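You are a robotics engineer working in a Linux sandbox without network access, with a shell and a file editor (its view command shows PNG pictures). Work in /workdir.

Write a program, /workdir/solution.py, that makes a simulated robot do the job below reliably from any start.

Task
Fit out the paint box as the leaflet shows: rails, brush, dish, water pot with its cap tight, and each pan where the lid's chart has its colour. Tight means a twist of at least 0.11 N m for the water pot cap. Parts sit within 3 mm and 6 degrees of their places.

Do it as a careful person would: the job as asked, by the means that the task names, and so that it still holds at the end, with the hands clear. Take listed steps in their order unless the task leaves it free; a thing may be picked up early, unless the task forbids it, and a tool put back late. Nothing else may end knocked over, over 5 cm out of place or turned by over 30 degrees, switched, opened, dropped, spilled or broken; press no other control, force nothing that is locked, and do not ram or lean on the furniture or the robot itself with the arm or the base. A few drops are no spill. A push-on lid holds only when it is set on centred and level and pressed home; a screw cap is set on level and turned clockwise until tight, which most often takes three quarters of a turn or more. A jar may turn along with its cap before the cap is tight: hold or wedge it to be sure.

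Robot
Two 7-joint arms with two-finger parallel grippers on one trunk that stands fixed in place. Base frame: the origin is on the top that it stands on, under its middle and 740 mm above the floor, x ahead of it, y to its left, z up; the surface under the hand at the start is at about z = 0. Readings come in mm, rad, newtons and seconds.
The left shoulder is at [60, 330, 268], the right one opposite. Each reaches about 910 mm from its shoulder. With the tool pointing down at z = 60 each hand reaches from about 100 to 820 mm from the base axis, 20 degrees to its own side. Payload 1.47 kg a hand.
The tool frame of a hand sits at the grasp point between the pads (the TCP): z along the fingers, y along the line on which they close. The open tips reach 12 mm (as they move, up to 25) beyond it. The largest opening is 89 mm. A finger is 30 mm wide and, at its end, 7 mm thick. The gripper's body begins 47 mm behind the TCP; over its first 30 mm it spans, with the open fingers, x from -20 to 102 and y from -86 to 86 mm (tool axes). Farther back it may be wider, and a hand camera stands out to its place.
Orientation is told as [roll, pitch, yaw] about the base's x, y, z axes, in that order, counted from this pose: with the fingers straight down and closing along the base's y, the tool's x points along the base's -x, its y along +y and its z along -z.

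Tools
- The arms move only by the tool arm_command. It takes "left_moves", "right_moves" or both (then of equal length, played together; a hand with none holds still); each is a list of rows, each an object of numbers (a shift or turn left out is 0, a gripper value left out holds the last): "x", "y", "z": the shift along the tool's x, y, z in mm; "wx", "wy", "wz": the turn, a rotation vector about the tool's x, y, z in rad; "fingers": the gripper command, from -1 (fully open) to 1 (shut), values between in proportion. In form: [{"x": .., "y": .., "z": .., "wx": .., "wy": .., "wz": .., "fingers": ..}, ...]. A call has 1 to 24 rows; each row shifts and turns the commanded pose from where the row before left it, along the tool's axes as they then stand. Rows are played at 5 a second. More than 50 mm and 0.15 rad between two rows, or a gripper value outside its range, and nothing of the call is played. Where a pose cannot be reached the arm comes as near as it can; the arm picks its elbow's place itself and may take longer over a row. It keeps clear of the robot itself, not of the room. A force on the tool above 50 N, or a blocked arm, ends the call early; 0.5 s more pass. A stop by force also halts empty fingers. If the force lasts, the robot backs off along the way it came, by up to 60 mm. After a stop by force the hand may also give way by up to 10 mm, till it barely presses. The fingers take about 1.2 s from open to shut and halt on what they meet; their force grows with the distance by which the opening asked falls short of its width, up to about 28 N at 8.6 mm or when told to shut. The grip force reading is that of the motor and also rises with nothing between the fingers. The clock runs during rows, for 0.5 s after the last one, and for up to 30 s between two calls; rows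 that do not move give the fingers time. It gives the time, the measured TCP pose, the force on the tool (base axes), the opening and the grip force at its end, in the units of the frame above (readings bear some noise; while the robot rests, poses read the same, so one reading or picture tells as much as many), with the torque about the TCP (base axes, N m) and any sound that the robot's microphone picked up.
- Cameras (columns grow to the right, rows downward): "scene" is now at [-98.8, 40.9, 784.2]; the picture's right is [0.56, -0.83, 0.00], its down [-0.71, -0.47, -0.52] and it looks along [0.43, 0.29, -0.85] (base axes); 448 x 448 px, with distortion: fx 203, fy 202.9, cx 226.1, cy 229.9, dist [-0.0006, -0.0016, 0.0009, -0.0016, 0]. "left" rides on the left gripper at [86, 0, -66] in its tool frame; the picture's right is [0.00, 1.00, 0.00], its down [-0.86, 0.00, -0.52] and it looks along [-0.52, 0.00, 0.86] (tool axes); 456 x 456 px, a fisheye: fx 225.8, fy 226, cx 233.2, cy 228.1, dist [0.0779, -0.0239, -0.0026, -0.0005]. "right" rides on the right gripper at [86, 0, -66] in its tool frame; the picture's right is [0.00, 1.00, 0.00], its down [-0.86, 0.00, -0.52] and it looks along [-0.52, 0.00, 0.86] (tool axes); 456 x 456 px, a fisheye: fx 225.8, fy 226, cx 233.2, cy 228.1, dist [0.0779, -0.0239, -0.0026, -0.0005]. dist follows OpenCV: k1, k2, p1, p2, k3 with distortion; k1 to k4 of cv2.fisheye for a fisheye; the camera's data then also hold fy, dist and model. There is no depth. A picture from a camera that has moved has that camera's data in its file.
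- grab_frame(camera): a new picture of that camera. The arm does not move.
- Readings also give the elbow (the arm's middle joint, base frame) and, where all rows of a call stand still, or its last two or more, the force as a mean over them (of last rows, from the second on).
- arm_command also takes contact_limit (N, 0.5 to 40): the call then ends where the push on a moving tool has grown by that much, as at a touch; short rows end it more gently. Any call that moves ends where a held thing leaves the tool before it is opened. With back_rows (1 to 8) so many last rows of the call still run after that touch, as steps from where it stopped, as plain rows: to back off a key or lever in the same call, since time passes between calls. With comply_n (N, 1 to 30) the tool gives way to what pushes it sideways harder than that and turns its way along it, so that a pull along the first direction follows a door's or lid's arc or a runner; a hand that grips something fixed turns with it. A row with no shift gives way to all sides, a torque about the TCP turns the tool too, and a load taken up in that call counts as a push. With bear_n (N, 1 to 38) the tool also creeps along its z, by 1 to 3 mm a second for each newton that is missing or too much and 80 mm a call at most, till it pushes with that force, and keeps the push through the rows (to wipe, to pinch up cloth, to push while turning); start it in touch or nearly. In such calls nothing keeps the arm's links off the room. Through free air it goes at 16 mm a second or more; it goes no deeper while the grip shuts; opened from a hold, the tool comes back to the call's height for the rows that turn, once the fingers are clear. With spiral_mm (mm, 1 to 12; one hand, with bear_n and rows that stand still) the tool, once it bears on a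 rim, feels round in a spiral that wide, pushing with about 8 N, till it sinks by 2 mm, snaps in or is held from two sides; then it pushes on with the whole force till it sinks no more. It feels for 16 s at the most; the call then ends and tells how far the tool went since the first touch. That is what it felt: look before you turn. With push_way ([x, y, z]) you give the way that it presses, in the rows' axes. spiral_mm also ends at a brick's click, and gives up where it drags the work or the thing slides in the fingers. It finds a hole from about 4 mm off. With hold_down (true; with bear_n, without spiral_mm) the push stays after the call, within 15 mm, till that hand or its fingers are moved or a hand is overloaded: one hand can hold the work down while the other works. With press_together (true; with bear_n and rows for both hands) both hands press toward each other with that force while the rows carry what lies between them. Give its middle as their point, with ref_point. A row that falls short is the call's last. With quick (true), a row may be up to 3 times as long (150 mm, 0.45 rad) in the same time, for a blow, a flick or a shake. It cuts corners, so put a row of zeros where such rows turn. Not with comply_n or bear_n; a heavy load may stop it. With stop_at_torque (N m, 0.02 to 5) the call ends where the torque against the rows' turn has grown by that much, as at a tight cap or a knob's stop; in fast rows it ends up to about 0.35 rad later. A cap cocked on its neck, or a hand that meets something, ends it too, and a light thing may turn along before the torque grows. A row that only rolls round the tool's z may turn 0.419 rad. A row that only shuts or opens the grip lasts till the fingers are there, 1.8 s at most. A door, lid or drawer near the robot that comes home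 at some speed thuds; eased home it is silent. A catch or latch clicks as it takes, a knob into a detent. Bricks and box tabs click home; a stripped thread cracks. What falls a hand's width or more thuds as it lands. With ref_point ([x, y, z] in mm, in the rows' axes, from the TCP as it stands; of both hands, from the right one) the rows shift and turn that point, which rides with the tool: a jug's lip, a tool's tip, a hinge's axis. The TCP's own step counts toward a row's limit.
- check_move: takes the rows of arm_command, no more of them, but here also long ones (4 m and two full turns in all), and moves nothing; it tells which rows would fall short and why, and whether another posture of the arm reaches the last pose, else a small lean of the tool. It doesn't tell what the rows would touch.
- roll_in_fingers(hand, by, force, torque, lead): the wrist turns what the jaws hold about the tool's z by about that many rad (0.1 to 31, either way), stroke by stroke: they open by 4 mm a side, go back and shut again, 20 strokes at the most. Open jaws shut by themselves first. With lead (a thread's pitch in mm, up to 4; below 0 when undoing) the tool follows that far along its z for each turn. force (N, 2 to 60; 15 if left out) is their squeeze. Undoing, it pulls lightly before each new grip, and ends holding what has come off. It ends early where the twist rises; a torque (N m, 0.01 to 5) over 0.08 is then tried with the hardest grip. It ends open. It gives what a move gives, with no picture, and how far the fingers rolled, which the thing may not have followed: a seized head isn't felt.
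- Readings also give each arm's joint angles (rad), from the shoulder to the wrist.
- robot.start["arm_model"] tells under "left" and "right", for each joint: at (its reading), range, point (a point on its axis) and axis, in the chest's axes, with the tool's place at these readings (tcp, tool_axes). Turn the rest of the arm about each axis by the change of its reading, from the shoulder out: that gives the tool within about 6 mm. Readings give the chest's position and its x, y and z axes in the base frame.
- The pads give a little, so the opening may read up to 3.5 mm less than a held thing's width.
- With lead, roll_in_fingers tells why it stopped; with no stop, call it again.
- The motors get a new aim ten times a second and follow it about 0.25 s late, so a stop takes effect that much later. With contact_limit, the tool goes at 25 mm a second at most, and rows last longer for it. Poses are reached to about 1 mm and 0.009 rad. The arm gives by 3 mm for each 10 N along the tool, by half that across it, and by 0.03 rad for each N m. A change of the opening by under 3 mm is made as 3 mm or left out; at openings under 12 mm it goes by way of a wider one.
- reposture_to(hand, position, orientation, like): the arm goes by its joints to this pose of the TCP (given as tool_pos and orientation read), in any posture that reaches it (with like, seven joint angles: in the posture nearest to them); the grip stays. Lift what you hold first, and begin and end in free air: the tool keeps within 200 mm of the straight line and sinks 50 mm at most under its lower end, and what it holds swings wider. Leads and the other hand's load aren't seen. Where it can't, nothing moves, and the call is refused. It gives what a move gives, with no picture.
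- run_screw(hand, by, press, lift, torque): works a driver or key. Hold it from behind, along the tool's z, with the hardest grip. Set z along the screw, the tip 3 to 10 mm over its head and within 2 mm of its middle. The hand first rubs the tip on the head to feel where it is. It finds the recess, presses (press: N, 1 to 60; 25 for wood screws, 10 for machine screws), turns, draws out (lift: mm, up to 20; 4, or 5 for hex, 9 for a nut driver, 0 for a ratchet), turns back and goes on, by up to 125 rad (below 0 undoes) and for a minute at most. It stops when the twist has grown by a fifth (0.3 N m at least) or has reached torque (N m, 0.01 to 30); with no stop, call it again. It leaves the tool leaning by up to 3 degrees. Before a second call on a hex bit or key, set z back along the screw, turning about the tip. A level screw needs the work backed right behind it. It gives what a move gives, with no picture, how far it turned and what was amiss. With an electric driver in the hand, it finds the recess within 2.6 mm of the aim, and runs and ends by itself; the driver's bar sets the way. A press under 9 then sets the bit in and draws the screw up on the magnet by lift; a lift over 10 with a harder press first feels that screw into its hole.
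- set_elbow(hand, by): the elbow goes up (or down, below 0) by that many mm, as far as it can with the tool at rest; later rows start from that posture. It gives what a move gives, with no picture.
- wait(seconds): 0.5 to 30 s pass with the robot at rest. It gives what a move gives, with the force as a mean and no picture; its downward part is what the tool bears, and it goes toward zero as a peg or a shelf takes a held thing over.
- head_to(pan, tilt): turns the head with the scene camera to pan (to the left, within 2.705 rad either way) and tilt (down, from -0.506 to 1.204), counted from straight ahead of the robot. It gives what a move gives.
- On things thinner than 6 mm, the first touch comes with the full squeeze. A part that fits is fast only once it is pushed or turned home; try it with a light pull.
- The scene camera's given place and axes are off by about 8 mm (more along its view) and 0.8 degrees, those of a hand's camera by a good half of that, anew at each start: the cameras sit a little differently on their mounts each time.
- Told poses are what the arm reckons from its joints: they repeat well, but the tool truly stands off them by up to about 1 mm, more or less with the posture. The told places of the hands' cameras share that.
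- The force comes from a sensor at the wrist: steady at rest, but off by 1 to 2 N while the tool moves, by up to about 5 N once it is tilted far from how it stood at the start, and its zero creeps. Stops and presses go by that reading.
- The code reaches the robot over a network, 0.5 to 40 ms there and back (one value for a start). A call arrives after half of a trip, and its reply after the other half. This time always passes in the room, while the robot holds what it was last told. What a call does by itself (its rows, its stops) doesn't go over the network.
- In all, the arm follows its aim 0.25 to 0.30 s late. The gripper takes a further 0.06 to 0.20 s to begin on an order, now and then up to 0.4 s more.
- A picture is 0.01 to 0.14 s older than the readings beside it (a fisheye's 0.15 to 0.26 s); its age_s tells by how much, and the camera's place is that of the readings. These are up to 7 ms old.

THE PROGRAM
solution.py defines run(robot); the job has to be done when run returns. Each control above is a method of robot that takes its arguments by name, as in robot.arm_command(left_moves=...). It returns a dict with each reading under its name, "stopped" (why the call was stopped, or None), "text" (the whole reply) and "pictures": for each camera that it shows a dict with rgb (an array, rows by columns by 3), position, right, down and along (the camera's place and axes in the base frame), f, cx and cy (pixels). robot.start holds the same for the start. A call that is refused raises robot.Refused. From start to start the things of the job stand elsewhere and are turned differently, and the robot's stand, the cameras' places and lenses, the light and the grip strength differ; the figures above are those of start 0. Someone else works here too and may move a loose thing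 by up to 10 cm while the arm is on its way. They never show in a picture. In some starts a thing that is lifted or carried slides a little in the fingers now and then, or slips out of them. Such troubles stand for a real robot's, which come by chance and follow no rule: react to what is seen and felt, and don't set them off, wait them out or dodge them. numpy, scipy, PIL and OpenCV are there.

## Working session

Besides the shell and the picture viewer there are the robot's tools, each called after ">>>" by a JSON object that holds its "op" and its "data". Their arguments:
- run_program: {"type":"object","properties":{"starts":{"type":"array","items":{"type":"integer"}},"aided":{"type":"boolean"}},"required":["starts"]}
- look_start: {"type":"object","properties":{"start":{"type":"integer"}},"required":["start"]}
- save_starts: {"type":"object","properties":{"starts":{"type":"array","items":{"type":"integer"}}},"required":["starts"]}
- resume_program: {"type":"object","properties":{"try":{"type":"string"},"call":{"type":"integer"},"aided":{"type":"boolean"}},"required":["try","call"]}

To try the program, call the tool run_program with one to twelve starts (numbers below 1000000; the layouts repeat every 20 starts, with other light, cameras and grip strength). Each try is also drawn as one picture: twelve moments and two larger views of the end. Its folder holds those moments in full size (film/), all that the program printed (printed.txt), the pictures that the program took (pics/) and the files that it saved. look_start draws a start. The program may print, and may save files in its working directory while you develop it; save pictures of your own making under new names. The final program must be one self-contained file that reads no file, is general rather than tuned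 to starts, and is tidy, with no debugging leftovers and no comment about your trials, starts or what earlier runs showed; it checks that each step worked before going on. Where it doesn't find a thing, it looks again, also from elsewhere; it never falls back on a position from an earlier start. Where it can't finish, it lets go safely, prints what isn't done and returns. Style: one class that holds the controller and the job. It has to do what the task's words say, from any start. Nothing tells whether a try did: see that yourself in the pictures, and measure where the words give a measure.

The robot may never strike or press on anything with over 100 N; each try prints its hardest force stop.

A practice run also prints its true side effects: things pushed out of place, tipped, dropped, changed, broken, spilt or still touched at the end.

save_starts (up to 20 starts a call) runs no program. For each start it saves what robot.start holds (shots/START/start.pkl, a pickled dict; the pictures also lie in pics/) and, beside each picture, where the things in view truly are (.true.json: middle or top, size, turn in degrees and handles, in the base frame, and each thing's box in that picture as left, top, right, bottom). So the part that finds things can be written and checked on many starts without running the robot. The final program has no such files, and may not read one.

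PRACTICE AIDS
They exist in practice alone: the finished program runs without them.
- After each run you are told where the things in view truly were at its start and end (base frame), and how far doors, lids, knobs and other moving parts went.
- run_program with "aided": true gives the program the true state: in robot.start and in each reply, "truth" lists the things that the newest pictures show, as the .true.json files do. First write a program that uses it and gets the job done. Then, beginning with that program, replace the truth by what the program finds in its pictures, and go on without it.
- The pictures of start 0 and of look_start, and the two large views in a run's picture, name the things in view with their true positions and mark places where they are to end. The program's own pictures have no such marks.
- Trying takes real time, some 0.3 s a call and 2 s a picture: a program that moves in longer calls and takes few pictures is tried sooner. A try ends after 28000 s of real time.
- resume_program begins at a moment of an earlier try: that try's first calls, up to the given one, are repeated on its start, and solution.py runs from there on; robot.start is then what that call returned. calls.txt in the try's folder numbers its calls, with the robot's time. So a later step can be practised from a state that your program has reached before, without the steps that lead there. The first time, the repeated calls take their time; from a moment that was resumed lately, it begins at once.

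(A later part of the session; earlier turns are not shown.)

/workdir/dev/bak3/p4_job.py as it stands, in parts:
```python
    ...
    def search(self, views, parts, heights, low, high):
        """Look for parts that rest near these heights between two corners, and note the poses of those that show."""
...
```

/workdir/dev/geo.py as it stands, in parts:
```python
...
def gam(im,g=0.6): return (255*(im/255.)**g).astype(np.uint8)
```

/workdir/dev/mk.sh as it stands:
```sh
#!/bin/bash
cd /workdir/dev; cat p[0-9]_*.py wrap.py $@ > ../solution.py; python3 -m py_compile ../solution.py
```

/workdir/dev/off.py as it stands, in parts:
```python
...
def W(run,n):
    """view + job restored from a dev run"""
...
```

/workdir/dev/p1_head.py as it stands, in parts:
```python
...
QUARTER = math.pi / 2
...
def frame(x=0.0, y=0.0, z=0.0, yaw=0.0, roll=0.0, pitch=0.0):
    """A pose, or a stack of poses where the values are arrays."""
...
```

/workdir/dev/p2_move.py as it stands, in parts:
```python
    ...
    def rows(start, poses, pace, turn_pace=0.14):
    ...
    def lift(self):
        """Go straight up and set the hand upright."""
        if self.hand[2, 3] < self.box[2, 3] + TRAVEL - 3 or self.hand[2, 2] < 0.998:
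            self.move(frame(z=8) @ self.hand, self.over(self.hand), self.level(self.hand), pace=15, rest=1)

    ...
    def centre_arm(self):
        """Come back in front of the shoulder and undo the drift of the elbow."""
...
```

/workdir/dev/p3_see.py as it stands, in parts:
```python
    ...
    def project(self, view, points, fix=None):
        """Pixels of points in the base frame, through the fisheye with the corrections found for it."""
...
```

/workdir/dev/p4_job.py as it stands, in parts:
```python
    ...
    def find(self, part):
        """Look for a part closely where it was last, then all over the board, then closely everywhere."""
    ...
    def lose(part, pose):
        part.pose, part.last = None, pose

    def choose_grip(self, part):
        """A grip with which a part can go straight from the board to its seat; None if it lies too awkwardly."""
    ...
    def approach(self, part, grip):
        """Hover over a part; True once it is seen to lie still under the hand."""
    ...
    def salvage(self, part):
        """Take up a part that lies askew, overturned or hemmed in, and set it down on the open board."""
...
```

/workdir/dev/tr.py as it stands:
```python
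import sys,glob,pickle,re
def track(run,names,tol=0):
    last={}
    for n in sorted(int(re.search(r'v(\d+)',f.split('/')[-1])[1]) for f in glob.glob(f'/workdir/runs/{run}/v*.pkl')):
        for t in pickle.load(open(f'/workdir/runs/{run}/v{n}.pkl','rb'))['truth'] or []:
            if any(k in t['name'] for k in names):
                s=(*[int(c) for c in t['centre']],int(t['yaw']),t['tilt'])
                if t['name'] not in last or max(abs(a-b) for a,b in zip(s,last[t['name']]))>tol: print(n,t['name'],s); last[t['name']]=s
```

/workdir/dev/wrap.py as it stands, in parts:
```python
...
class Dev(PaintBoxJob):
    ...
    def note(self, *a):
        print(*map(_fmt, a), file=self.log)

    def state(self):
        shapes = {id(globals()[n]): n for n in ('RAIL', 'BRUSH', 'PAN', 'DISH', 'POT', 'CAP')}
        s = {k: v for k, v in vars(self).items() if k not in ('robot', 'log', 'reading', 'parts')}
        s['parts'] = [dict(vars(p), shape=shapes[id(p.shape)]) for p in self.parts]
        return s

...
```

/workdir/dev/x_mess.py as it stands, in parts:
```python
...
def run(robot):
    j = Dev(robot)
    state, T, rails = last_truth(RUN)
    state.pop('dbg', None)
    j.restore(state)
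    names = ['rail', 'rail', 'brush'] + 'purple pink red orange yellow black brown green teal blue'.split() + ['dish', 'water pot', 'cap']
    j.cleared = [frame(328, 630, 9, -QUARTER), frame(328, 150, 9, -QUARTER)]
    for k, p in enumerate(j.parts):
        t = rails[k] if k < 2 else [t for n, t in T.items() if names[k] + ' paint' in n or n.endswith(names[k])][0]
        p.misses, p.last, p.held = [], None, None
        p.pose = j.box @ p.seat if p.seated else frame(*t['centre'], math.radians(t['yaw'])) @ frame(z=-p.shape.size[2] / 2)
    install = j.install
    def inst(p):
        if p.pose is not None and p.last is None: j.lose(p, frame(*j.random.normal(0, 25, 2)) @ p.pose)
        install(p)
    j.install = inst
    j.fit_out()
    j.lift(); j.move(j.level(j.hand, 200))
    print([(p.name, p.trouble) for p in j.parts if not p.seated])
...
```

>>> {"op": "resume_program", "data": {"try": "018_start6", "call": 382, "aided": true}}

```text
start 6: the program crashed; ended at 449 s after 3 calls; force stops 0; side effects: none; picture: runs/019_start6/film.png
truly, at the start (base frame, mm): pan rail middle [328.0, 630.0, 16.0], turned -90.0 degrees; pan rail middle [328.0, 150.0, 16.0], turned -90.0 degrees; yellow paint pan middle [255.0, 590.0, 15.0], turned -90.0 degrees; orange paint pan middle [190.0, 100.0, 15.0], turned -90.0 degrees; red paint pan middle [190.0, 620.0, 15.0], turned -90.0 degrees; pink paint pan middle [255.0, 130.0, 15.0], turned -90.0 degrees; purple paint pan middle [190.0, 220.0, 15.0], turned -90.0 degrees; blue paint pan middle [255.0, 650.0, 15.0], turned -90.0 degrees; teal paint pan middle [190.0, 160.0, 15.0], turned -90.0 degrees; green paint pan middle [190.0, 560.0, 15.0], turned -90.0 degrees; brown paint pan middle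 [255.0, 190.0, 15.0], turned -90.0 degrees; black paint pan middle [190.0, 680.0, 15.0], turned -90.0 degrees; red travel brush middle [400.0, 630.0, 23.0], turned -90.0 degrees; square mixing dish middle [405.0, 75.0, 17.0], turned -90.0 degrees; square water pot middle [405.0, 200.0, 24.0], turned -90.0 degrees; water pot cap middle [405.0, 140.0, 14.0], turned -90.0 degrees
truly, at the end (base frame, mm): pan rail middle [288.0, 527.0, 31.0], turned -111.0 degrees; pan rail middle [215.0, 323.0, 33.0], turned -88.0 degrees; yellow paint pan middle [255.0, 590.0, 15.0], turned -90.0 degrees; orange paint pan middle [311.0, 261.0, 15.0], turned -94.0 degrees; red paint pan middle [188.0, 513.0, 15.0], turned -83.0 degrees; pink paint pan middle [248.0, 137.0, 15.0], turned -142.0 degrees; purple paint pan middle [262.0, 269.0, 15.0], turned -91.0 degrees; blue paint pan middle [228.0, 410.0, 25.0], turned -90.0 degrees; teal paint pan middle [264.0, 351.0, 25.0], turned -89.0 degrees; green paint pan middle [223.0, 532.0, 15.0], turned 179.0 degrees; brown paint pan middle [255.0, 190.0, 15.0], turned -91.0 degrees; black paint pan middle [266.0, 405.0, 23.0], turned -55.0 degrees; red travel brush middle [342.0, 462.0, 35.0], turned -90.0 degrees; square mixing dish middle [373.0, 171.0, 17.0], turned -48.0 degrees; square water pot middle [409.0, 205.0, 24.0], turned -92.0 degrees; water pot cap middle [409.0, 122.0, 14.0], turned -111.0 degrees
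Traceback (most recent call last):
  File "solution.py", line 1242, in run
    j.fit_out()
    ~~~~~~~~~^^
  File "solution.py", line 1110, in fit_out
    self.install(part)
    ~~~~~~~~~~~~^^^^^^
  File "solution.py", line 1240, in inst
    install(p)
    ~~~~~~~^^^
  File "solution.py", line 1075, in install
    self.find(part)
    ~~~~~~~~~^^^^^^
  File "solution.py", line 812, in find
    score, found = self.locate(self.look_round(place), part, place)
                               ~~~~~~~~~~~~~~~^^^^^^^
  File "solution.py", line 363, in look_round
    return self.look_from([(x + along, lane - across, 100, yaw)
           ~~~~~~~~~~~~~~^^^^^^^^^^^^^^^^^^^^^^^^^^^^^^^^^^^^^^
  File "solution.py", line 354, in look_from
    views.append(self.look())
                 ~~~~~~~~~^^
  File "solution.py", line 1202, in look
    pickle.dump(dict(vars(v), image=v.image.astype(np.uint8), truth=self.robot.truth, state=self.state()), open(f'v{self.robot.n}.pkl', 'wb'))
    ~~~~~~~~~~~^^^^^^^^^^^^^^^^^^^^^^^^^^^^^^^^^^^^^^^^^^^^^^^^^^^^^^^^^^^^^^^^^^^^^^^^^^^^^^^^^^^^^^^^^^^^^^^^^^^^^^^^^^^^^^^^^^^^^^^^^^^^^^^
AttributeError: Can't get local object 'run.<locals>.inst'
```

```bash
cd /workdir/dev; python3 - <<'E'
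s=open('x_mess.py').read()
a=s.index('    install = j.install'); b=s.index('    j.lift(); j.move')
s=s[:a]+'''    for k in (0, 1, 2, 6, 10, 11, 8, 12, 3, 5):
        p = j.parts[k]
        j.note('=====', p.name, p.pose)
        j.lose(p, frame(*j.random.normal(0, 25, 2)) @ p.pose)
        try:
            for _ in range(5):
                if p.pose is None: j.find(p)
                j.centre_arm()
                g = j.choose_grip(p)
                if g is None: j.salvage(p)
                elif j.approach(p, g): break
        except RuntimeError as e: j.note('TROUBLE', e)
'''+s[b:]
s=s.replace("j.cleared = [frame(328, 630, 9, -QUARTER), frame(328, 150, 9, -QUARTER)]","j.cleared = [frame(x, y, 9, -QUARTER) for x, y in ((328, 630), (328, 60), (328, 150), (190, 100), (190, 160), (190, 220), (190, 620), (190, 680), (255, 650), (255, 40))]")
open('x_mess.py','w').write(s)
E
sed -i "s/if k not in ('robot', 'log', 'reading', 'parts')/if k not in ('robot', 'log', 'reading', 'parts', 'dbg')/" wrap.py; ./mk.sh x_mess.py
```

```text
(no output)
```

>>> {"op": "resume_program", "data": {"try": "018_start6", "call": 382, "aided": true}}

```text
start 6: the program ran to its end; ended at 3023 s after 1341 calls; force stops 4, the hardest at 63 N; side effects: none; picture: runs/020_start6/film.png
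truly, at the start (base frame, mm): pan rail middle [328.0, 630.0, 16.0], turned -90.0 degrees; pan rail middle [328.0, 150.0, 16.0], turned -90.0 degrees; yellow paint pan middle [255.0, 590.0, 15.0], turned -90.0 degrees; orange paint pan middle [190.0, 100.0, 15.0], turned -90.0 degrees; red paint pan middle [190.0, 620.0, 15.0], turned -90.0 degrees; pink paint pan middle [255.0, 130.0, 15.0], turned -90.0 degrees; purple paint pan middle [190.0, 220.0, 15.0], turned -90.0 degrees; blue paint pan middle [255.0, 650.0, 15.0], turned -90.0 degrees; teal paint pan middle [190.0, 160.0, 15.0], turned -90.0 degrees; green paint pan middle [190.0, 560.0, 15.0], turned -90.0 degrees; brown paint pan middle [255.0, 190.0, 15.0], turned -90.0 degrees; black paint pan middle [190.0, 680.0, 15.0], turned -90.0 degrees; red travel brush middle [400.0, 630.0, 23.0], turned -90.0 degrees; square mixing dish middle [405.0, 75.0, 17.0], turned -90.0 degrees; square water pot middle [405.0, 200.0, 24.0], turned -90.0 degrees; water pot cap middle [405.0, 140.0, 14.0], turned -90.0 degrees
truly, at the end (base frame, mm): pan rail middle [329.0, 631.0, 16.0], turned -90.0 degrees; pan rail middle [330.0, 61.0, 16.0], turned 179.0 degrees; yellow paint pan middle [254.0, 589.0, 15.0], turned -90.0 degrees; orange paint pan middle [255.0, 647.0, 15.0], turned -90.0 degrees; red paint pan middle [197.0, 199.0, 15.0], turned 176.0 degrees; pink paint pan middle [248.0, 137.0, 15.0], turned -142.0 degrees; purple paint pan middle [197.0, 150.0, 39.0], turned -81.0 degrees; blue paint pan middle [203.0, 147.0, 27.0], turned -171.0 degrees; teal paint pan middle [196.0, 160.0, 15.0], turned 2.0 degrees; green paint pan middle [224.0, 532.0, 15.0], turned 179.0 degrees; brown paint pan middle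 [255.0, 190.0, 15.0], turned -91.0 degrees; black paint pan middle [189.0, 231.0, 15.0], turned -73.0 degrees; red travel brush middle [190.0, 680.0, 15.0], turned 90.0 degrees; square mixing dish middle [373.0, 171.0, 17.0], turned -48.0 degrees; square water pot middle [409.0, 205.0, 24.0], turned -92.0 degrees; water pot cap middle [409.0, 122.0, 14.0], turned -111.0 degrees
[('back rail', 'not begun'), ('front rail', 'not begun'), ('brush', 'not begun'), ('pan 1 of the back rail', 'not begun'), ('pan 2 of the back rail', 'not begun'), ('pan 3 of the back rail', 'not begun'), ('pan 4 of the back rail', 'not begun'), ('pan 5 of the back rail', 'not begun'), ('pan 1 of the front rail', 'not begun'), ('pan 2 of the front rail', 'not begun'), ('pan 3 of the front rail', 'not begun'), ('pan 4 of the front rail', 'not begun'), ('pan 5 of the front rail', 'not begun'), ('dish', 'not begun'), ('water pot', 'not begun'), ('cap', 'not begun')]
```

```bash
cd /workdir/dev; cat > sl.sh <<'E'
#!/bin/bash
# salvage log: run from to
python3 - "$@" <<'PY'
import sys,re
d=sys.argv[1]; lo,hi=(int(a) for a in (sys.argv[2:4] or (0,99999))); n=0; loc=[]; chk=0
for l in open(f'/workdir/runs/{d}/log.txt'):
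    l=l.rstrip(); m=re.match(r'  #(\d+)',l)
    if m: n=int(m[1])
    if not lo<=n<=hi: continue
    l=re.sub(r'<([^>]*)>',lambda m:'<'+re.sub(r'(\d)\.\d',r'\1',m[1]).replace('tilt ','t')+'>',l)
    if m:
        if ' check ' in l: chk+='every row is in' not in l
        elif re.search('REFUSED|left the tool|sound|heard|blocked|force stop|above|short|50 N',l): print(' {#%s %s}'%(n,l.split(']')[-1][:70]),end='')
        continue
    w=l.split()
    if w[0]=='cand': continue
    if w[0]=='located': loc.append((float(w[1]),l[8:])); continue
    if loc: print(' L'+loc[0][1]+(' ..%d best %s'%(len(loc),max(loc)[1]) if len(loc)>1 else ''),end=''); loc=[]
    if chk: print(' %dx!'%chk,end=''); chk=0
    print(('\n' if w[0]=='=====' else ' ')+'#%d '%n+l.replace('===== ','')[:110],end='')
print()
PY
E
chmod +x sl.sh; ./sl.sh 020_start6
```

```text
#0 back rail <288 527 24 -111> L0.52 <288 524 25 -110 t13> #11 salvage 0.44 <288 529 46 69 t13> <-9 0 -19 179 t24> #21 aside <328 632 38 89 t17> <328 629 16 -90 t7> L0.52 <328 630 8 89 t4> #41 hover <329 629 9 89> 0.95 0
#41 front rail <215 323 26 -88> L0.55 <213 321 26 91 t7> 2x! #54 salvage 0.47 <215 307 51 91 t16> <6 -0 -27 0 t22> #64 aside <314 60 40 -0 t17> <328 60 15 -0 t5> L0.51 <328 59 8 179> #80 hover <328 60 9 179> 0.91 0
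#80 brush <342 462 29 -90> L0.32 <342 462 30 90 t9> #91 salvage 0.58 <342 471 53 -89 t16> <3 -0 -24 -179 t25> #103 aside <255 639 37 89 t17> <254 649 15 -90 t8> L0.43 <255 649 13 -91 t6> #121 salvage 0.78 <255 623 39 89 t20> <15 -0 -32 -179 t26> #131 aside <255 625 42 89 t17> <255 649 15 -90 t8> L0.43 <255 649 14 -90 t6> #148 salvage 0.67 <255 625 39 89 t17> <15 0 -31 179 t24> #158 aside <255 625 39 89 t17> <255 649 14 -90 t6> L0.42 <254 649 12 -90 t7> #175 salvage 0.75 <254 622 39 89 t18> <17 -0 -33 -180 t24> #185 aside <255 623 38 89 t17> <255 650 13 -90 t7> L0.42 <254 650 13 -91 t5> #202 salvage 0.78 <254 666 37 88 t5> <-14 -0 -25 180> #212 aside <190 694 34 90> <190 680 9 -90>
#214 pan 4 of the back rail <311 261 9 -94> L0.43 <309 260 22 85 t176> #226 salvage 7.02 <308 245 39 85 t17> <9 0 -20 1 t161> #237 aside <254 631 40 -90 t60> <255 644 22 -86 t101> L0.35 <254 642 18 91 t88> #255 salvage 1.65 <253 656 36 -88 t2> <14 0 -18 179 t86> #266 aside <255 639 34 -90 t60> <254 647 12 88 t26> L0.48 <255 648 8 89 t8> #286 hover <255 646 9 89> 0.90 0
#286 pan 3 of the front rail <223 532 9 179> L0.24 <222 531 23 1 t175> ..3 best 0.29 <338 424 12 92 t15> #324 salvage 3.84 <334 422 46 -179 t2> <-3 -0 -34 -88 t13> #329 MISSED L0.30 <340 423 11 89 t4> #342 salvage 4.61 <339 423 46 179> <-0 -0 -34 -90 t4> #347 MISSED {#433  left hand out of reach, approached as far as the arm can: row 1 (row } L0.25 <339 424 11 -90 t6> ..11 best 0.25 <339 424 11 -90 t6> #463 salvage 1.10 <340 426 52 -91 t13> <-3 -0 -28 -179 t4> #468 MISSED L0.25 <340 425 11 89 t11> ..11 best 0.25 <340 426 12 88 t27> #584 salvage 4.96 <340 429 46 89> <-4 -0 -34 0 t10> #588 MISSED {#674  left hand out of reach, approached as far as the arm can: row 1 (row } L0.21 <339 424 11 90 t8> ..11 best 0.23 <348 428 31 98 t26>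 #704 salvage 0.82 <336 430 54 -176 t25> <-2 0 -26 -88 t3> #708 MISSED
#710 pan 4 of the front rail <264 351 19 -89> L0.37 <263 352 32 91 t175> 1x! #722 salvage 6.22 <271 352 49 -178 t21> <0 -0 -18 -90 t161> 1x! #733 aside <189 181 37 89 t60> <189 165 27 -1 t101> L0.26 <188 168 24 79 t91> ..2 best 0.29 <184 155 20 79 t88> #764 salvage 1.34 <189 167 42 -90 t14> <11 -0 -22 104 t85> #776 aside <190 177 34 90 t60> <190 163 14 -178 t25> L0.19 <189 167 24 4 t170> ..7 best 0.33 <340 449 11 -89 t7> #854 salvage 5.09 <331 448 46 0 t1> <8 0 -34 -89 t6> #859 MISSED L0.31 <340 452 11 89 t14> #872 salvage 5.34 <341 456 46 89> <-4 -0 -34 -0 t14> #876 MISSED L0.26 <340 451 11 89 t4> ..5 best 0.29 <332 451 22 -91 t25> #934 salvage 0.81 <334 452 50 -0 t3> <-3 0 -27 -89 t27> #938 MISSED
#940 pan 1 of the front rail <266 405 17 -55> L0.52 <269 404 17 -51 t20> #952 salvage 3.65 <268 414 52 35 t21> <-15 -0 -32 -89 t6> #962 aside <202 219 43 -0 t5> <189 220 10 -89 t3> #970 hover <188 219 9 90> 0.92 0
#970 pan 5 of the front rail <228 410 19 -90> L0.40 <227 409 19 90> #981 salvage 0.83 <227 410 46 90 t2> <-0 0 -27 0 t2> #991 aside <192 160 49 89> <191 159 21 89 t2> L0.39 <192 158 21 90 t8> #1005 salvage 0.66 <194 161 48 0 t7> <-3 -0 -26 90> #1016 aside <193 158 50 -0> <190 159 21 90> L0.41 <189 156 21 -88 t8> #1029 salvage 0.67 <191 160 47 1 t9> <-2 0 -26 -90> #1040 aside <192 159 50 -0> <190 159 21 -90> L0.42 <191 157 21 90 t4> #1053 salvage 0.67 <189 160 48 0 t6> <2 0 -27 90 t2> #1063 aside <189 160 48 -0 t2> <190 160 21 89 t2> L0.37 <191 159 21 88 t7> #1076 salvage 0.66 <185 161 47 178 t8> <-2 -0 -26 -90> #1087 aside <190 162 50 89> <189 159 22 -0>
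#1089 pan 1 of the back rail <262 269 9 -91> L0.45 <262 267 8 89 t3> #1103 salvage 2.37 <261 256 37 -90 t9> <-15 -0 -27 -179 t6> #1115 aside <190 147 61 -90 t6> <190 160 28 89 t2> L0.44 <190 160 32 89 t3> #1129 salvage 0.64 <188 161 60 179 t2> <-1 0 -27 -90 t1> #1139 aside <190 158 57 -180> <191 158 30 90 t1> L0.44 <191 157 33 91 t5> #1154 salvage 0.64 <194 159 60 -178 t4> <2 0 -27 -90> #1165 aside <193 158 58 179> <191 158 30 89> {#1168  left hand out of reach, approached as far as the arm can: row 4 (row } L0.42 <191 158 32 89 t2> #1179 salvage 0.67 <187 160 59 -0 t5> <2 0 -26 89 t3> #1189 aside <188 158 58 -0> <191 158 30 89 t4> L0.43 <190 156 33 92 t3> #1202 salvage 0.68 <193 157 61 -177 t3> <3 0 -27 -90 t2> #1212 aside <193 158 58 179 t2> <192 158 30 89 t1>
#1214 pan 3 of the back rail <188 513 9 -83> L0.31 <188 513 9 95 t2> #1229 salvage 1.85 <186 527 36 -84 t3> <14 -0 -27 -180> #1240 aside <205 159 58 179> <190 159 31 -0> L0.49 <187 159 44 4 t7> #1254 salvage 0.67 <189 160 71 -86 t6> <-1 -0 -27 90 t2> #1265 aside <192 157 70 -90 t1> <192 159 42 0 t3> L0.48 <189 157 45 -175 t9> #1279 salvage 0.66 <192 161 72 -85 t8> <2 -0 -27 -89 t1> #1290 aside <194 160 70 -90> <192 158 42 -179 t2> L0.49 <192 159 45 3 t8> #1304 salvage 0.66 <196 158 72 92 t9> <2 -0 -27 -90> #1314 aside <192 156 69 90> <192 158 43 0 t1> L0.47 <191 158 45 -176 t4> #1328 salvage 0.67 <192 158 72 93 t5> <1 -0 -26 89 t2> #1338 aside <193 158 69 89> <192 159 43 179 t2>
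```

```bash
cd /workdir/dev; python3 - <<'E'
import re,numpy as np
for l in open('/workdir/runs/020_start6/log.txt'):
    m=re.search(r'F\[(.*?)\]',l)
    tail=l.split(']')[-1].strip()
    if m and (np.linalg.norm([float(a) for a in m[1].split()])>9 or (tail and 'touch' not in tail)): print(re.sub(r'(\.\d)0\b',r'\1',l.strip())[:400])
from tr import track
track('020_start6',['teal','green','orange','brush'],2)
E
```

```text
#433 1340.8  left_moves=24 [385.4 581.8 112.0] [0.0 0.0 -1.49] F[0.8 1.1 -0.1] T[-0.16 0.13 -0.02] op88.7 q[0.25 1.44 -1.72 1.97 -1.75 -1.65 3.06] left hand out of reach, approached as far as the arm can: row 1 (row 1: joint 6, 7 at its end (1 is at the shoulder); short by 3.0 mm and 0.052 rad)
#674 1821.5  left_moves=24 [386.0 583.3 112.0] [0.0 0.0 -1.5] F[1.1 0.6 0.4] T[-0.06 0.18 -0.03] op88.7 q[0.25 1.43 -1.72 1.96 -1.76 -1.65 3.06] left hand out of reach, approached as far as the arm can: row 1 (row 1: joint 6, 7 at its end (1 is at the shoulder); short by 4.0 mm and 0.052 rad)
#1114 2614.7  left_moves=4 [190.8 146.4 62.1] [0.0 -0.1 -1.58] F[0.5 -0.9 18.7] T[0.28 0.39 -0.04] op30.1 q[2.52 0.34 -1.92 2.73 -2.38 -0.61 -1.63]
#1138 2663.3  left_moves=5 [189.8 159.3 57.6] [-0.01 0.0 -3.14] F[-2.1 3.4 32.3] T[0.34 0.4 -0.01] op18.9 q[2.47 0.18 -1.67 2.63 -2.81 -0.56 -2.63]
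#1164 2714.4  left_moves=5 [194.3 158.7 57.7] [-0.0 0.01 3.13] F[-0.5 3.5 29.0] T[0.29 0.5 -0.03] op19.2 q[2.44 0.18 -1.66 2.63 -2.81 -0.55 -2.64]
#1168 2720.4  left_moves=12 [230.3 197.8 90.4] [-0.0 -0.01 2.71] F[1.7 -1.2 1.1] T[0.19 0.26 -0.02] op25.1 q[3.08 0.12 -2.47 2.59 -3.02 -0.65 -3.06] left hand out of reach, approached as far as the arm can: row 4 (row 4: joint 1, 5, 7 at its end (1 is at the shoulder); short by 14.0 mm and 0.105 rad)
#1188 2756.9  left_moves=5 [188.2 158.5 57.7] [0.01 -0.0 -0.0] F[0.1 1.2 25.3] T[0.29 0.17 -0.01] op18.9 q[2.43 0.39 -1.74 2.68 -2.48 -0.64 0.12]
#1211 2798.7  left_moves=5 [193.4 157.8 58.0] [-0.0 0.03 3.14] F[-0.4 3.0 31.0] T[0.34 0.43 -0.02] op18.9 q[2.52 0.22 -1.73 2.64 -2.76 -0.55 -2.69]
#1239 2852.4  left_moves=5 [205.8 159.5 58.4] [0.01 -0.01 3.13] F[2.2 -1.3 21.6] T[0.23 0.49 -0.03] op29.4 q[2.18 1.07 -1.73 2.76 -1.91 -1.17 2.58]
#1264 2893.4  left_moves=5 [192.8 157.4 69.8] [-0.01 -0.02 -1.57] F[2.4 -0.7 5.0] T[0.25 0.28 -0.04] op18.9 q[2.5 0.34 -1.84 2.66 -2.55 -0.66 -1.42] stops so far: 1, the hardest at 63 N stopped in row 5 (left hand): the force on the tool passed its limit at 63 N (the readings are from after the stop); the commanded pose is now the measured one
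#1266 2895.8  left_moves=1 [192.9 157.7 70.1] [-0.01 -0.02 -1.57] F[1.5 -1.1 1.3] T[0.19 0.22 -0.04] op25.1 q[2.51 0.34 -1.84 2.66 -2.55 -0.66 -1.42] stops so far: 1, the hardest at 63 N
#1267 2897.2  left_moves=4 [192.4 157.6 84.8] [-0.01 0.0 -1.57] F[1.9 -1.4 0.9] T[0.23 0.28 -0.03] op25.1 q[2.57 0.4 -1.9 2.64 -2.55 -0.73 -1.4] stops so far: 1, the hardest at 63 N
#1268 2902.5  left_moves=24 [300.3 330.3 109.3] [0.0 0.0 1.57] F[1.8 -1.3 1.1] T[0.22 0.27 -0.03] op25.1 q[1.4 0.94 -1.87 2.62 -2.15 -1.16 0.37] stops so far: 1, the hardest at 63 N
#1269 2903.7 reposture_to  [300.4 329.9 109.7] [0.0 0.0 1.57] F[1.8 -1.4 1.0] T[0.22 0.26 -0.04] op25.1 q[1.55 0.55 -1.86 2.56 -2.45 -0.89 0.73] stops so far: 1, the hardest at 63 N
#1270 2905.9  left_moves=8 [327.5 158.5 112.9] [0.0 0.0 1.57] F[1.5 -1.2 1.3] T[0.21 0.22 -0.03] op88.7 q[1.75 0.79 -1.6 2.31 -2.21 -1.1 1.16] stops so far: 1, the hardest at 63 N
#1272 2907.4  left_moves=5 [227.6 159.7 112.8] [-0.01 0.0 1.57] F[1.6 -1.3 1.0] T[0.22 0.24 -0.03] op88.7 q[2.24 0.84 -1.89 2.62 -2.22 -1.09 1.23] stops so far: 1, the hardest at 63 N
#1274 2909.2  left_moves=6 [228.3 279.5 113.7] [0.0 -0.0 1.57] F[1.6 -1.2 0.6] T[0.2 0.24 -0.03] op88.7 q[2.09 0.71 -2.2 2.79 -2.44 -0.95 0.87] stops so far: 1, the hardest at 63 N
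#1276 2910.8  left_moves=5 [327.7 278.8 112.5] [0.0 -0.0 1.57] F[1.8 -1.4 1.1] T[0.22 0.27 -0.03] op88.7 q[1.58 0.51 -1.69 2.44 -2.48 -0.89 0.98] stops so far: 1, the hardest at 63 N
#1278 2919.7  left_moves=2 [299.6 329.5 110.0] [-0.0 0.0 1.57] F[1.4 -1.3 1.0] T[0.21 0.21 -0.02] op88.7 q[1.61 0.45 -1.89 2.55 -2.55 -0.83 0.85] stops so far: 1, the hardest at 63 N
#1280 2926.6  left_moves=24 [195.3 162.4 84.4] [-0.0 0.0 -1.5] F[2.0 -1.2 1.4] T[0.21 0.3 -0.03] op25.7 q[2.59 0.36 -1.92 2.64 -2.61 -0.71 -1.28] stops so far: 1, the hardest at 63 N
#1281 2927.3  left_moves=1 [195.4 162.4 84.4] [-0.0 0.0 -1.5] F[1.9 -1.1 1.4] T[0.19 0.29 -0.03] op25.7 q[2.59 0.36 -1.93 2.64 -2.61 -0.71 -1.28] stops so far: 1, the hardest at 63 N
#1282 2928.5  left_moves=3 [194.9 161.7 97.5] [-0.12 -0.07 -1.49] F[1.9 -1.2 0.8] T[0.2 0.27 -0.07] op25.7 q[2.55 0.27 -2.0 2.62 -2.61 -0.78 -1.38] stops so far: 1, the hardest at 63 N
#1283 2930.8  left_moves=9 contact_limit=3 [193.7 161.8 71.8] [-0.12 -0.07 -1.49] F[2.1 -1.0 1.8] T[0.19 0.25 -0.07] op25.7 q[2.33 0.21 -1.76 2.64 -2.6 -0.67 -1.38] stops so far: 1, the hardest at 63 N
#1284 2932.2  left_moves=1 [193.8 161.8 71.9] [-0.12 -0.07 -1.49] F[2.0 -1.1 1.7] T[0.2 0.26 -0.06] op20.1 q[2.33 0.21 -1.77 2.64 -2.6 -0.67 -1.38] stops so far: 1, the hardest at 63 N
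#1285 2933.7  left_moves=5 contact_limit=8 [195.0 161.7 96.6] [-0.12 -0.07 -1.49] F[2.2 -1.1 1.0] T[0.2 0.31 -0.07] op20.1 q[2.5 0.3 -1.97 2.62 -2.57 -0.79 -1.43] stops so far: 1, the hardest at 63 N
#1286 2935.0  left_moves=4 [195.1 161.5 85.1] [-0.0 0.0 -1.5] F[1.8 -1.2 1.1] T[0.21 0.28 -0.03] op20.1 q[2.55 0.42 -1.92 2.65 -2.53 -0.74 -1.37] stops so far: 1, the hardest at 63 N
#1288 2936.3  left_moves=3 [191.3 162.1 85.3] [-0.0 0.0 -1.57] F[1.8 -1.3 0.7] T[0.21 0.27 -0.03] op19.5 q[2.59 0.41 -1.94 2.66 -2.54 -0.73 -1.42] stops so far: 1, the hardest at 63 N
#1289 2938.1  left_moves=5 [194.3 160.1 69.9] [-0.01 0.01 -1.57] F[1.8 -1.2 4.9] T[0.21 0.32 -0.04] op19.2 q[2.46 0.35 -1.78 2.64 -2.57 -0.67 -1.38] stops so far: 2, the hardest at 63 N stopped in row 5 (left hand): the force on the tool passed its limit at 58 N (the readings are from after the stop); the commanded pose is now the measured one
#1291 2939.9  left_moves=1 [194.1 160.6 70.2] [-0.01 0.01 -1.57] F[1.9 -1.2 1.1] T[0.19 0.3 -0.03] op25.1 q[2.46 0.35 -1.79 2.65 -2.57 -0.67 -1.38] stops so far: 2, the hardest at 63 N
#1292 2941.3  left_moves=4 [193.6 160.6 84.8] [-0.0 0.0 -1.57] F[1.9 -1.1 1.2] T[0.19 0.29 -0.03] op25.1 q[2.57 0.39 -1.92 2.65 -2.57 -0.72 -1.4] stops so far: 2, the hardest at 63 N
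#1293 2946.6  left_moves=24 [300.2 330.2 109.4] [-0.01 -0.0 1.57] F[2.0 -0.8 1.2] T[0.13 0.3 -0.03] op25.1 q[1.41 0.94 -1.88 2.63 -2.15 -1.16 0.36] stops so far: 2, the hardest at 63 N
#1294 2947.8 reposture_to  [300.1 330.5 109.8] [0.0 0.01 1.57] F[1.9 -1.2 1.2] T[0.21 0.29 -0.04] op25.1 q[1.55 0.54 -1.87 2.56 -2.45 -0.89 0.72] stops so far: 2, the hardest at 63 N
#1295 2949.9  left_moves=8 [328.1 157.5 112.4] [0.0 -0.01 1.57] F[1.7 -0.9 1.2] T[0.15 0.25 -0.03] op88.3 q[1.75 0.8 -1.59 2.3 -2.22 -1.1 1.18] stops so far: 2, the hardest at 63 N
#1297 2951.5  left_moves=5 [227.9 159.2 112.8] [-0.0 0.0 1.57] F[1.8 -0.9 1.0] T[0.16 0.26 -0.02] op88.3 q[2.24 0.83 -1.89 2.61 -2.22 -1.08 1.24] stops so far: 2, the hardest at 63 N
#1299 2953.3  left_moves=6 [228.7 277.9 113.1] [0.0 0.01 1.56] F[1.8 -1.0 1.1] T[0.17 0.26 -0.03] op88.3 q[2.09 0.69 -2.2 2.78 -2.45 -0.94 0.87] stops so far: 2, the hardest at 63 N
#1301 2955.6  left_moves=5 [328.1 278.1 112.8] [0.0 -0.01 1.57] F[2.0 -1.1 1.1] T[0.18 0.3 -0.03] op88.3 q[1.58 0.53 -1.69 2.43 -2.46 -0.9 0.98] stops so far: 2, the hardest at 63 N
#1303 2964.4  left_moves=2 [299.6 330.6 110.0] [-0.0 0.01 1.57] F[2.1 -0.9 1.1] T[0.17 0.32 -0.03] op88.3 q[1.61 0.44 -1.89 2.55 -2.56 -0.83 0.84] stops so far: 2, the hardest at 63 N
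#1305 2968.3  left_moves=8 [199.4 159.7 83.7] [-0.0 -0.01 1.62] F[1.9 -1.0 1.1] T[0.18 0.28 -0.03] op26.0 q[2.34 0.83 -1.85 2.71 -2.16 -1.01 1.31] stops so far: 2, the hardest at 63 N
#1306 2969.6  left_moves=4 [200.3 158.6 97.3] [0.14 0.06 1.62] F[2.0 -1.0 1.0] T[0.19 0.28 -0.07] op26.0 q[2.16 0.71 -1.8 2.65 -2.21 -1.08 1.24] stops so far: 2, the hardest at 63 N
#1307 2972.0  left_moves=9 contact_limit=3 [196.5 159.3 71.6] [0.15 0.05 1.62] F[2.3 -1.0 1.3] T[0.18 0.3 -0.07] op26.0 q[2.1 0.69 -1.69 2.68 -2.15 -1.01 1.2] stops so far: 2, the hardest at 63 N
#1308 2973.1  left_moves=1 [196.6 159.3 71.7] [0.15 0.05 1.62] F[2.0 -1.2 1.3] T[0.2 0.27 -0.07] op20.5 q[2.08 0.69 -1.68 2.68 -2.15 -1.01 1.2] stops so far: 2, the hardest at 63 N
#1309 2974.9  left_moves=6 contact_limit=8 [199.8 159.1 96.7] [0.15 0.05 1.62] F[1.7 -0.9 1.1] T[0.16 0.22 -0.07] op20.5 q[2.15 0.72 -1.79 2.65 -2.21 -1.09 1.24] stops so far: 2, the hardest at 63 N
#1310 2976.4  left_moves=5 [199.6 158.7 85.3] [-0.0 0.01 1.62] F[1.9 -1.0 0.8] T[0.16 0.3 -0.03] op20.5 q[2.34 0.82 -1.86 2.72 -2.16 -1.0 1.3] stops so far: 2, the hardest at 63 N
#1312 2977.7  left_moves=3 [190.7 157.9 84.3] [0.0 0.0 1.57] F[2.0 -0.9 1.1] T[0.17 0.3 -0.04] op20.5 q[2.39 0.82 -1.87 2.73 -2.16 -1.0 1.28] stops so far: 2, the hardest at 63 N
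#1313 2979.8  left_moves=5 [192.3 156.4 69.6] [-0.01 0.01 1.57] F[2.0 -0.8 6.4] T[0.17 0.29 -0.03] op18.9 q[2.36 0.8 -1.82 2.75 -2.11 -0.95 1.25] stops so far: 3, the hardest at 63 N stopped in row 5 (left hand): the force on the tool passed its limit at 56 N (the readings are from after the stop); the commanded pose is now the measured one
#1315 2981.7  left_moves=1 [191.9 156.7 69.7] [-0.01 0.01 1.57] F[2.1 -0.9 1.0] T[0.16 0.32 -0.03] op25.1 q[2.36 0.8 -1.82 2.75 -2.11 -0.95 1.25] stops so far: 3, the hardest at 63 N
#1316 2983.1  left_moves=4 [191.9 157.5 84.8] [0.0 0.0 1.57] F[2.0 -0.9 1.3] T[0.16 0.31 -0.03] op25.1 q[2.38 0.83 -1.87 2.73 -2.16 -1.01 1.28] stops so far: 3, the hardest at 63 N
#1317 2985.8  left_moves=7 [299.7 328.6 110.3] [0.0 0.0 1.57] F[1.9 -0.9 1.1] T[0.16 0.29 -0.03] op25.1 q[1.61 0.46 -1.88 2.55 -2.54 -0.84 0.84] stops so far: 3, the hardest at 63 N
#1318 2988.7  left_moves=8 [328.7 159.1 113.1] [0.0 -0.01 1.57] F[1.9 -0.7 1.0] T[0.13 0.27 -0.04] op88.7 q[1.75 0.71 -1.56 2.29 -2.29 -1.04 1.24] stops so far: 3, the hardest at 63 N
#1320 2990.3  left_moves=5 [227.4 159.5 112.4] [-0.0 0.0 1.56] F[2.1 -0.5 1.6] T[0.1 0.32 -0.03] op88.7 q[2.29 0.73 -1.89 2.6 -2.3 -1.01 1.32] stops so far: 3, the hardest at 63 N
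#1322 2992.1  left_moves=6 [227.2 278.1 112.4] [0.0 -0.0 1.57] F[1.9 -0.9 1.2] T[0.17 0.28 -0.03] op88.7 q[2.18 0.62 -2.24 2.77 -2.52 -0.89 0.98] stops so far: 3, the hardest at 63 N
#1324 2993.6  left_moves=5 [328.6 278.6 113.5] [0.0 0.0 1.57] F[2.0 -0.7 1.1] T[0.12 0.29 -0.03] op88.7 q[1.59 0.4 -1.64 2.41 -2.59 -0.84 1.12] stops so far: 3, the hardest at 63 N
#1326 3001.8  left_moves=2 [300.0 329.7 110.0] [-0.01 0.0 1.57] F[2.1 -0.9 0.8] T[0.16 0.32 -0.03] op88.7 q[1.72 0.33 -1.92 2.53 -2.69 -0.78 1.01] stops so far: 3, the hardest at 63 N
#1327 3002.9 reposture_to  [300.0 330.3 109.6] [0.0 -0.0 1.57] F[2.0 -0.9 1.2] T[0.16 0.3 -0.03] op88.7 q[1.55 0.54 -1.87 2.56 -2.46 -0.89 0.73] stops so far: 3, the hardest at 63 N
#1329 3006.4  left_moves=8 [195.4 158.2 85.4] [-0.0 0.0 1.63] F[1.7 -0.7 0.6] T[0.14 0.26 -0.04] op26.4 q[2.33 0.94 -1.86 2.74 -2.09 -1.1 1.25] stops so far: 3, the hardest at 63 N
#1330 3007.6  left_moves=3 [195.1 158.8 97.9] [0.07 0.05 1.63] F[2.1 -1.0 0.9] T[0.18 0.31 -0.06] op26.4 q[2.25 0.87 -1.88 2.72 -2.13 -1.14 1.2] stops so far: 3, the hardest at 63 N
#1331 3009.9  left_moves=9 contact_limit=3 [193.6 159.0 72.4] [0.09 0.04 1.63] F[2.0 -0.5 1.2] T[0.11 0.27 -0.05] op26.4 q[2.19 0.84 -1.77 2.74 -2.06 -1.07 1.16] stops so far: 3, the hardest at 63 N
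#1332 3011.2  left_moves=1 [193.6 159.0 72.3] [0.09 0.04 1.63] F[1.9 -0.6 1.3] T[0.12 0.27 -0.05] op19.5 q[2.19 0.84 -1.77 2.74 -2.06 -1.07 1.16] stops so far: 3, the hardest at 63 N
#1333 3013.0  left_moves=6 contact_limit=8 [195.1 159.3 97.8] [0.08 0.05 1.63] F[1.9 -1.0 0.6] T[0.18 0.28 -0.06] op19.5 q[2.24 0.87 -1.87 2.71 -2.13 -1.15 1.19] stops so far: 3, the hardest at 63 N
#1334 3014.5  left_moves=4 [194.9 159.3 84.8] [-0.01 0.01 1.62] F[2.1 -1.1 0.8] T[0.19 0.32 -0.04] op19.5 q[2.33 0.93 -1.87 2.75 -2.09 -1.09 1.24] stops so far: 3, the hardest at 63 N
#1336 3015.8  left_moves=3 [190.6 159.3 85.0] [0.0 -0.0 1.57] F[2.0 -0.6 0.9] T[0.11 0.31 -0.03] op19.5 q[2.35 0.92 -1.87 2.75 -2.1 -1.08 1.21] stops so far: 3, the hardest at 63 N
#1337 3017.6  left_moves=5 [193.1 157.8 69.6] [-0.01 0.01 1.57] F[2.3 -0.1 5.3] T[0.09 0.3 -0.04] op18.9 q[2.33 0.89 -1.82 2.77 -2.05 -1.02 1.17] stops so far: 4, the hardest at 63 N stopped in row 5 (left hand): the force on the tool passed its limit at 55 N (the readings are from after the stop); the commanded pose is now the measured one
#1339 3020.1  left_moves=1 [193.0 158.3 69.7] [-0.01 0.01 1.57] F[2.3 -0.7 1.4] T[0.14 0.33 -0.04] op25.1 q[2.33 0.89 -1.82 2.77 -2.05 -1.02 1.17] stops so far: 4, the hardest at 63 N
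#1340 3021.4  left_moves=4 [192.7 158.2 84.7] [-0.0 0.0 1.57] F[2.1 -0.7 0.8] T[0.12 0.31 -0.03] op25.1 q[2.35 0.92 -1.86 2.74 -2.1 -1.08 1.21] stops so far: 4, the hardest at 63 N
#1341 3022.6  left_moves=3 [193.1 158.2 213.3] [0.01 0.0 1.57] F[2.0 -0.7 0.9] T[0.13 0.3 -0.04] op25.1 q[2.41 0.99 -2.21 2.52 -2.4 -1.43 1.33] stops so far: 4, the hardest at 63 N
3 orange paint pan (311, 261, 15, -94, 180)
3 teal paint pan (264, 351, 25, -89, 180)
3 green paint pan (223, 532, 15, 179, 180)
3 red travel brush (342, 462, 35, -90, 9)
110 red travel brush (255, 650, 19, 90, 7)
218 red travel brush (190, 680, 15, 90, 0)
244 orange paint pan (254, 649, 19, -90, 90)
272 orange paint pan (255, 647, 15, -90, 0)
738 teal paint pan (190, 162, 24, -179, 90)
782 teal paint pan (190, 169, 15, 0, 180)
1121 teal paint pan (191, 166, 15, 1, 180)
1219 teal paint pan (193, 163, 15, 1, 180)
1319 teal paint pan (195, 160, 15, 2, 180)
```

```bash
cd /workdir/dev; cat >> off.py <<'E'
def pics(run): return sorted(int(re.search(r'v(\d+)',f.split('/')[-1])[1]) for f in glob.glob(f'/workdir/runs/{run}/v*.pkl'))
def crop(j,v,c,r=32,k=4):
    u=np.clip(j.project(v,np.array(c,float)),r,455-r).astype(int)
    return cv2.resize(gam(v.image,.7)[u[1]-r:u[1]+r,u[0]-r:u[0]+r],None,fx=k,fy=k,interpolation=cv2.INTER_CUBIC)
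E
cat > /tmp/a.py <<'E'
from off import *
run='020_start6'; ns=pics(run); rows=[]
for n,c in ((738,(190,162,24)),(782,(190,169,15)),(244,(254,649,19)),(288,(223,532,15))):
    ms=[m for m in ns if m>=n][:4]
    rows.append(np.hstack([crop(*W(run,m),c) for m in ms]))
cv2.imwrite('/tmp/o.png',np.vstack(rows)[...,::-1])
E
python3 - < /tmp/a.py
```

```text
(no output)
```

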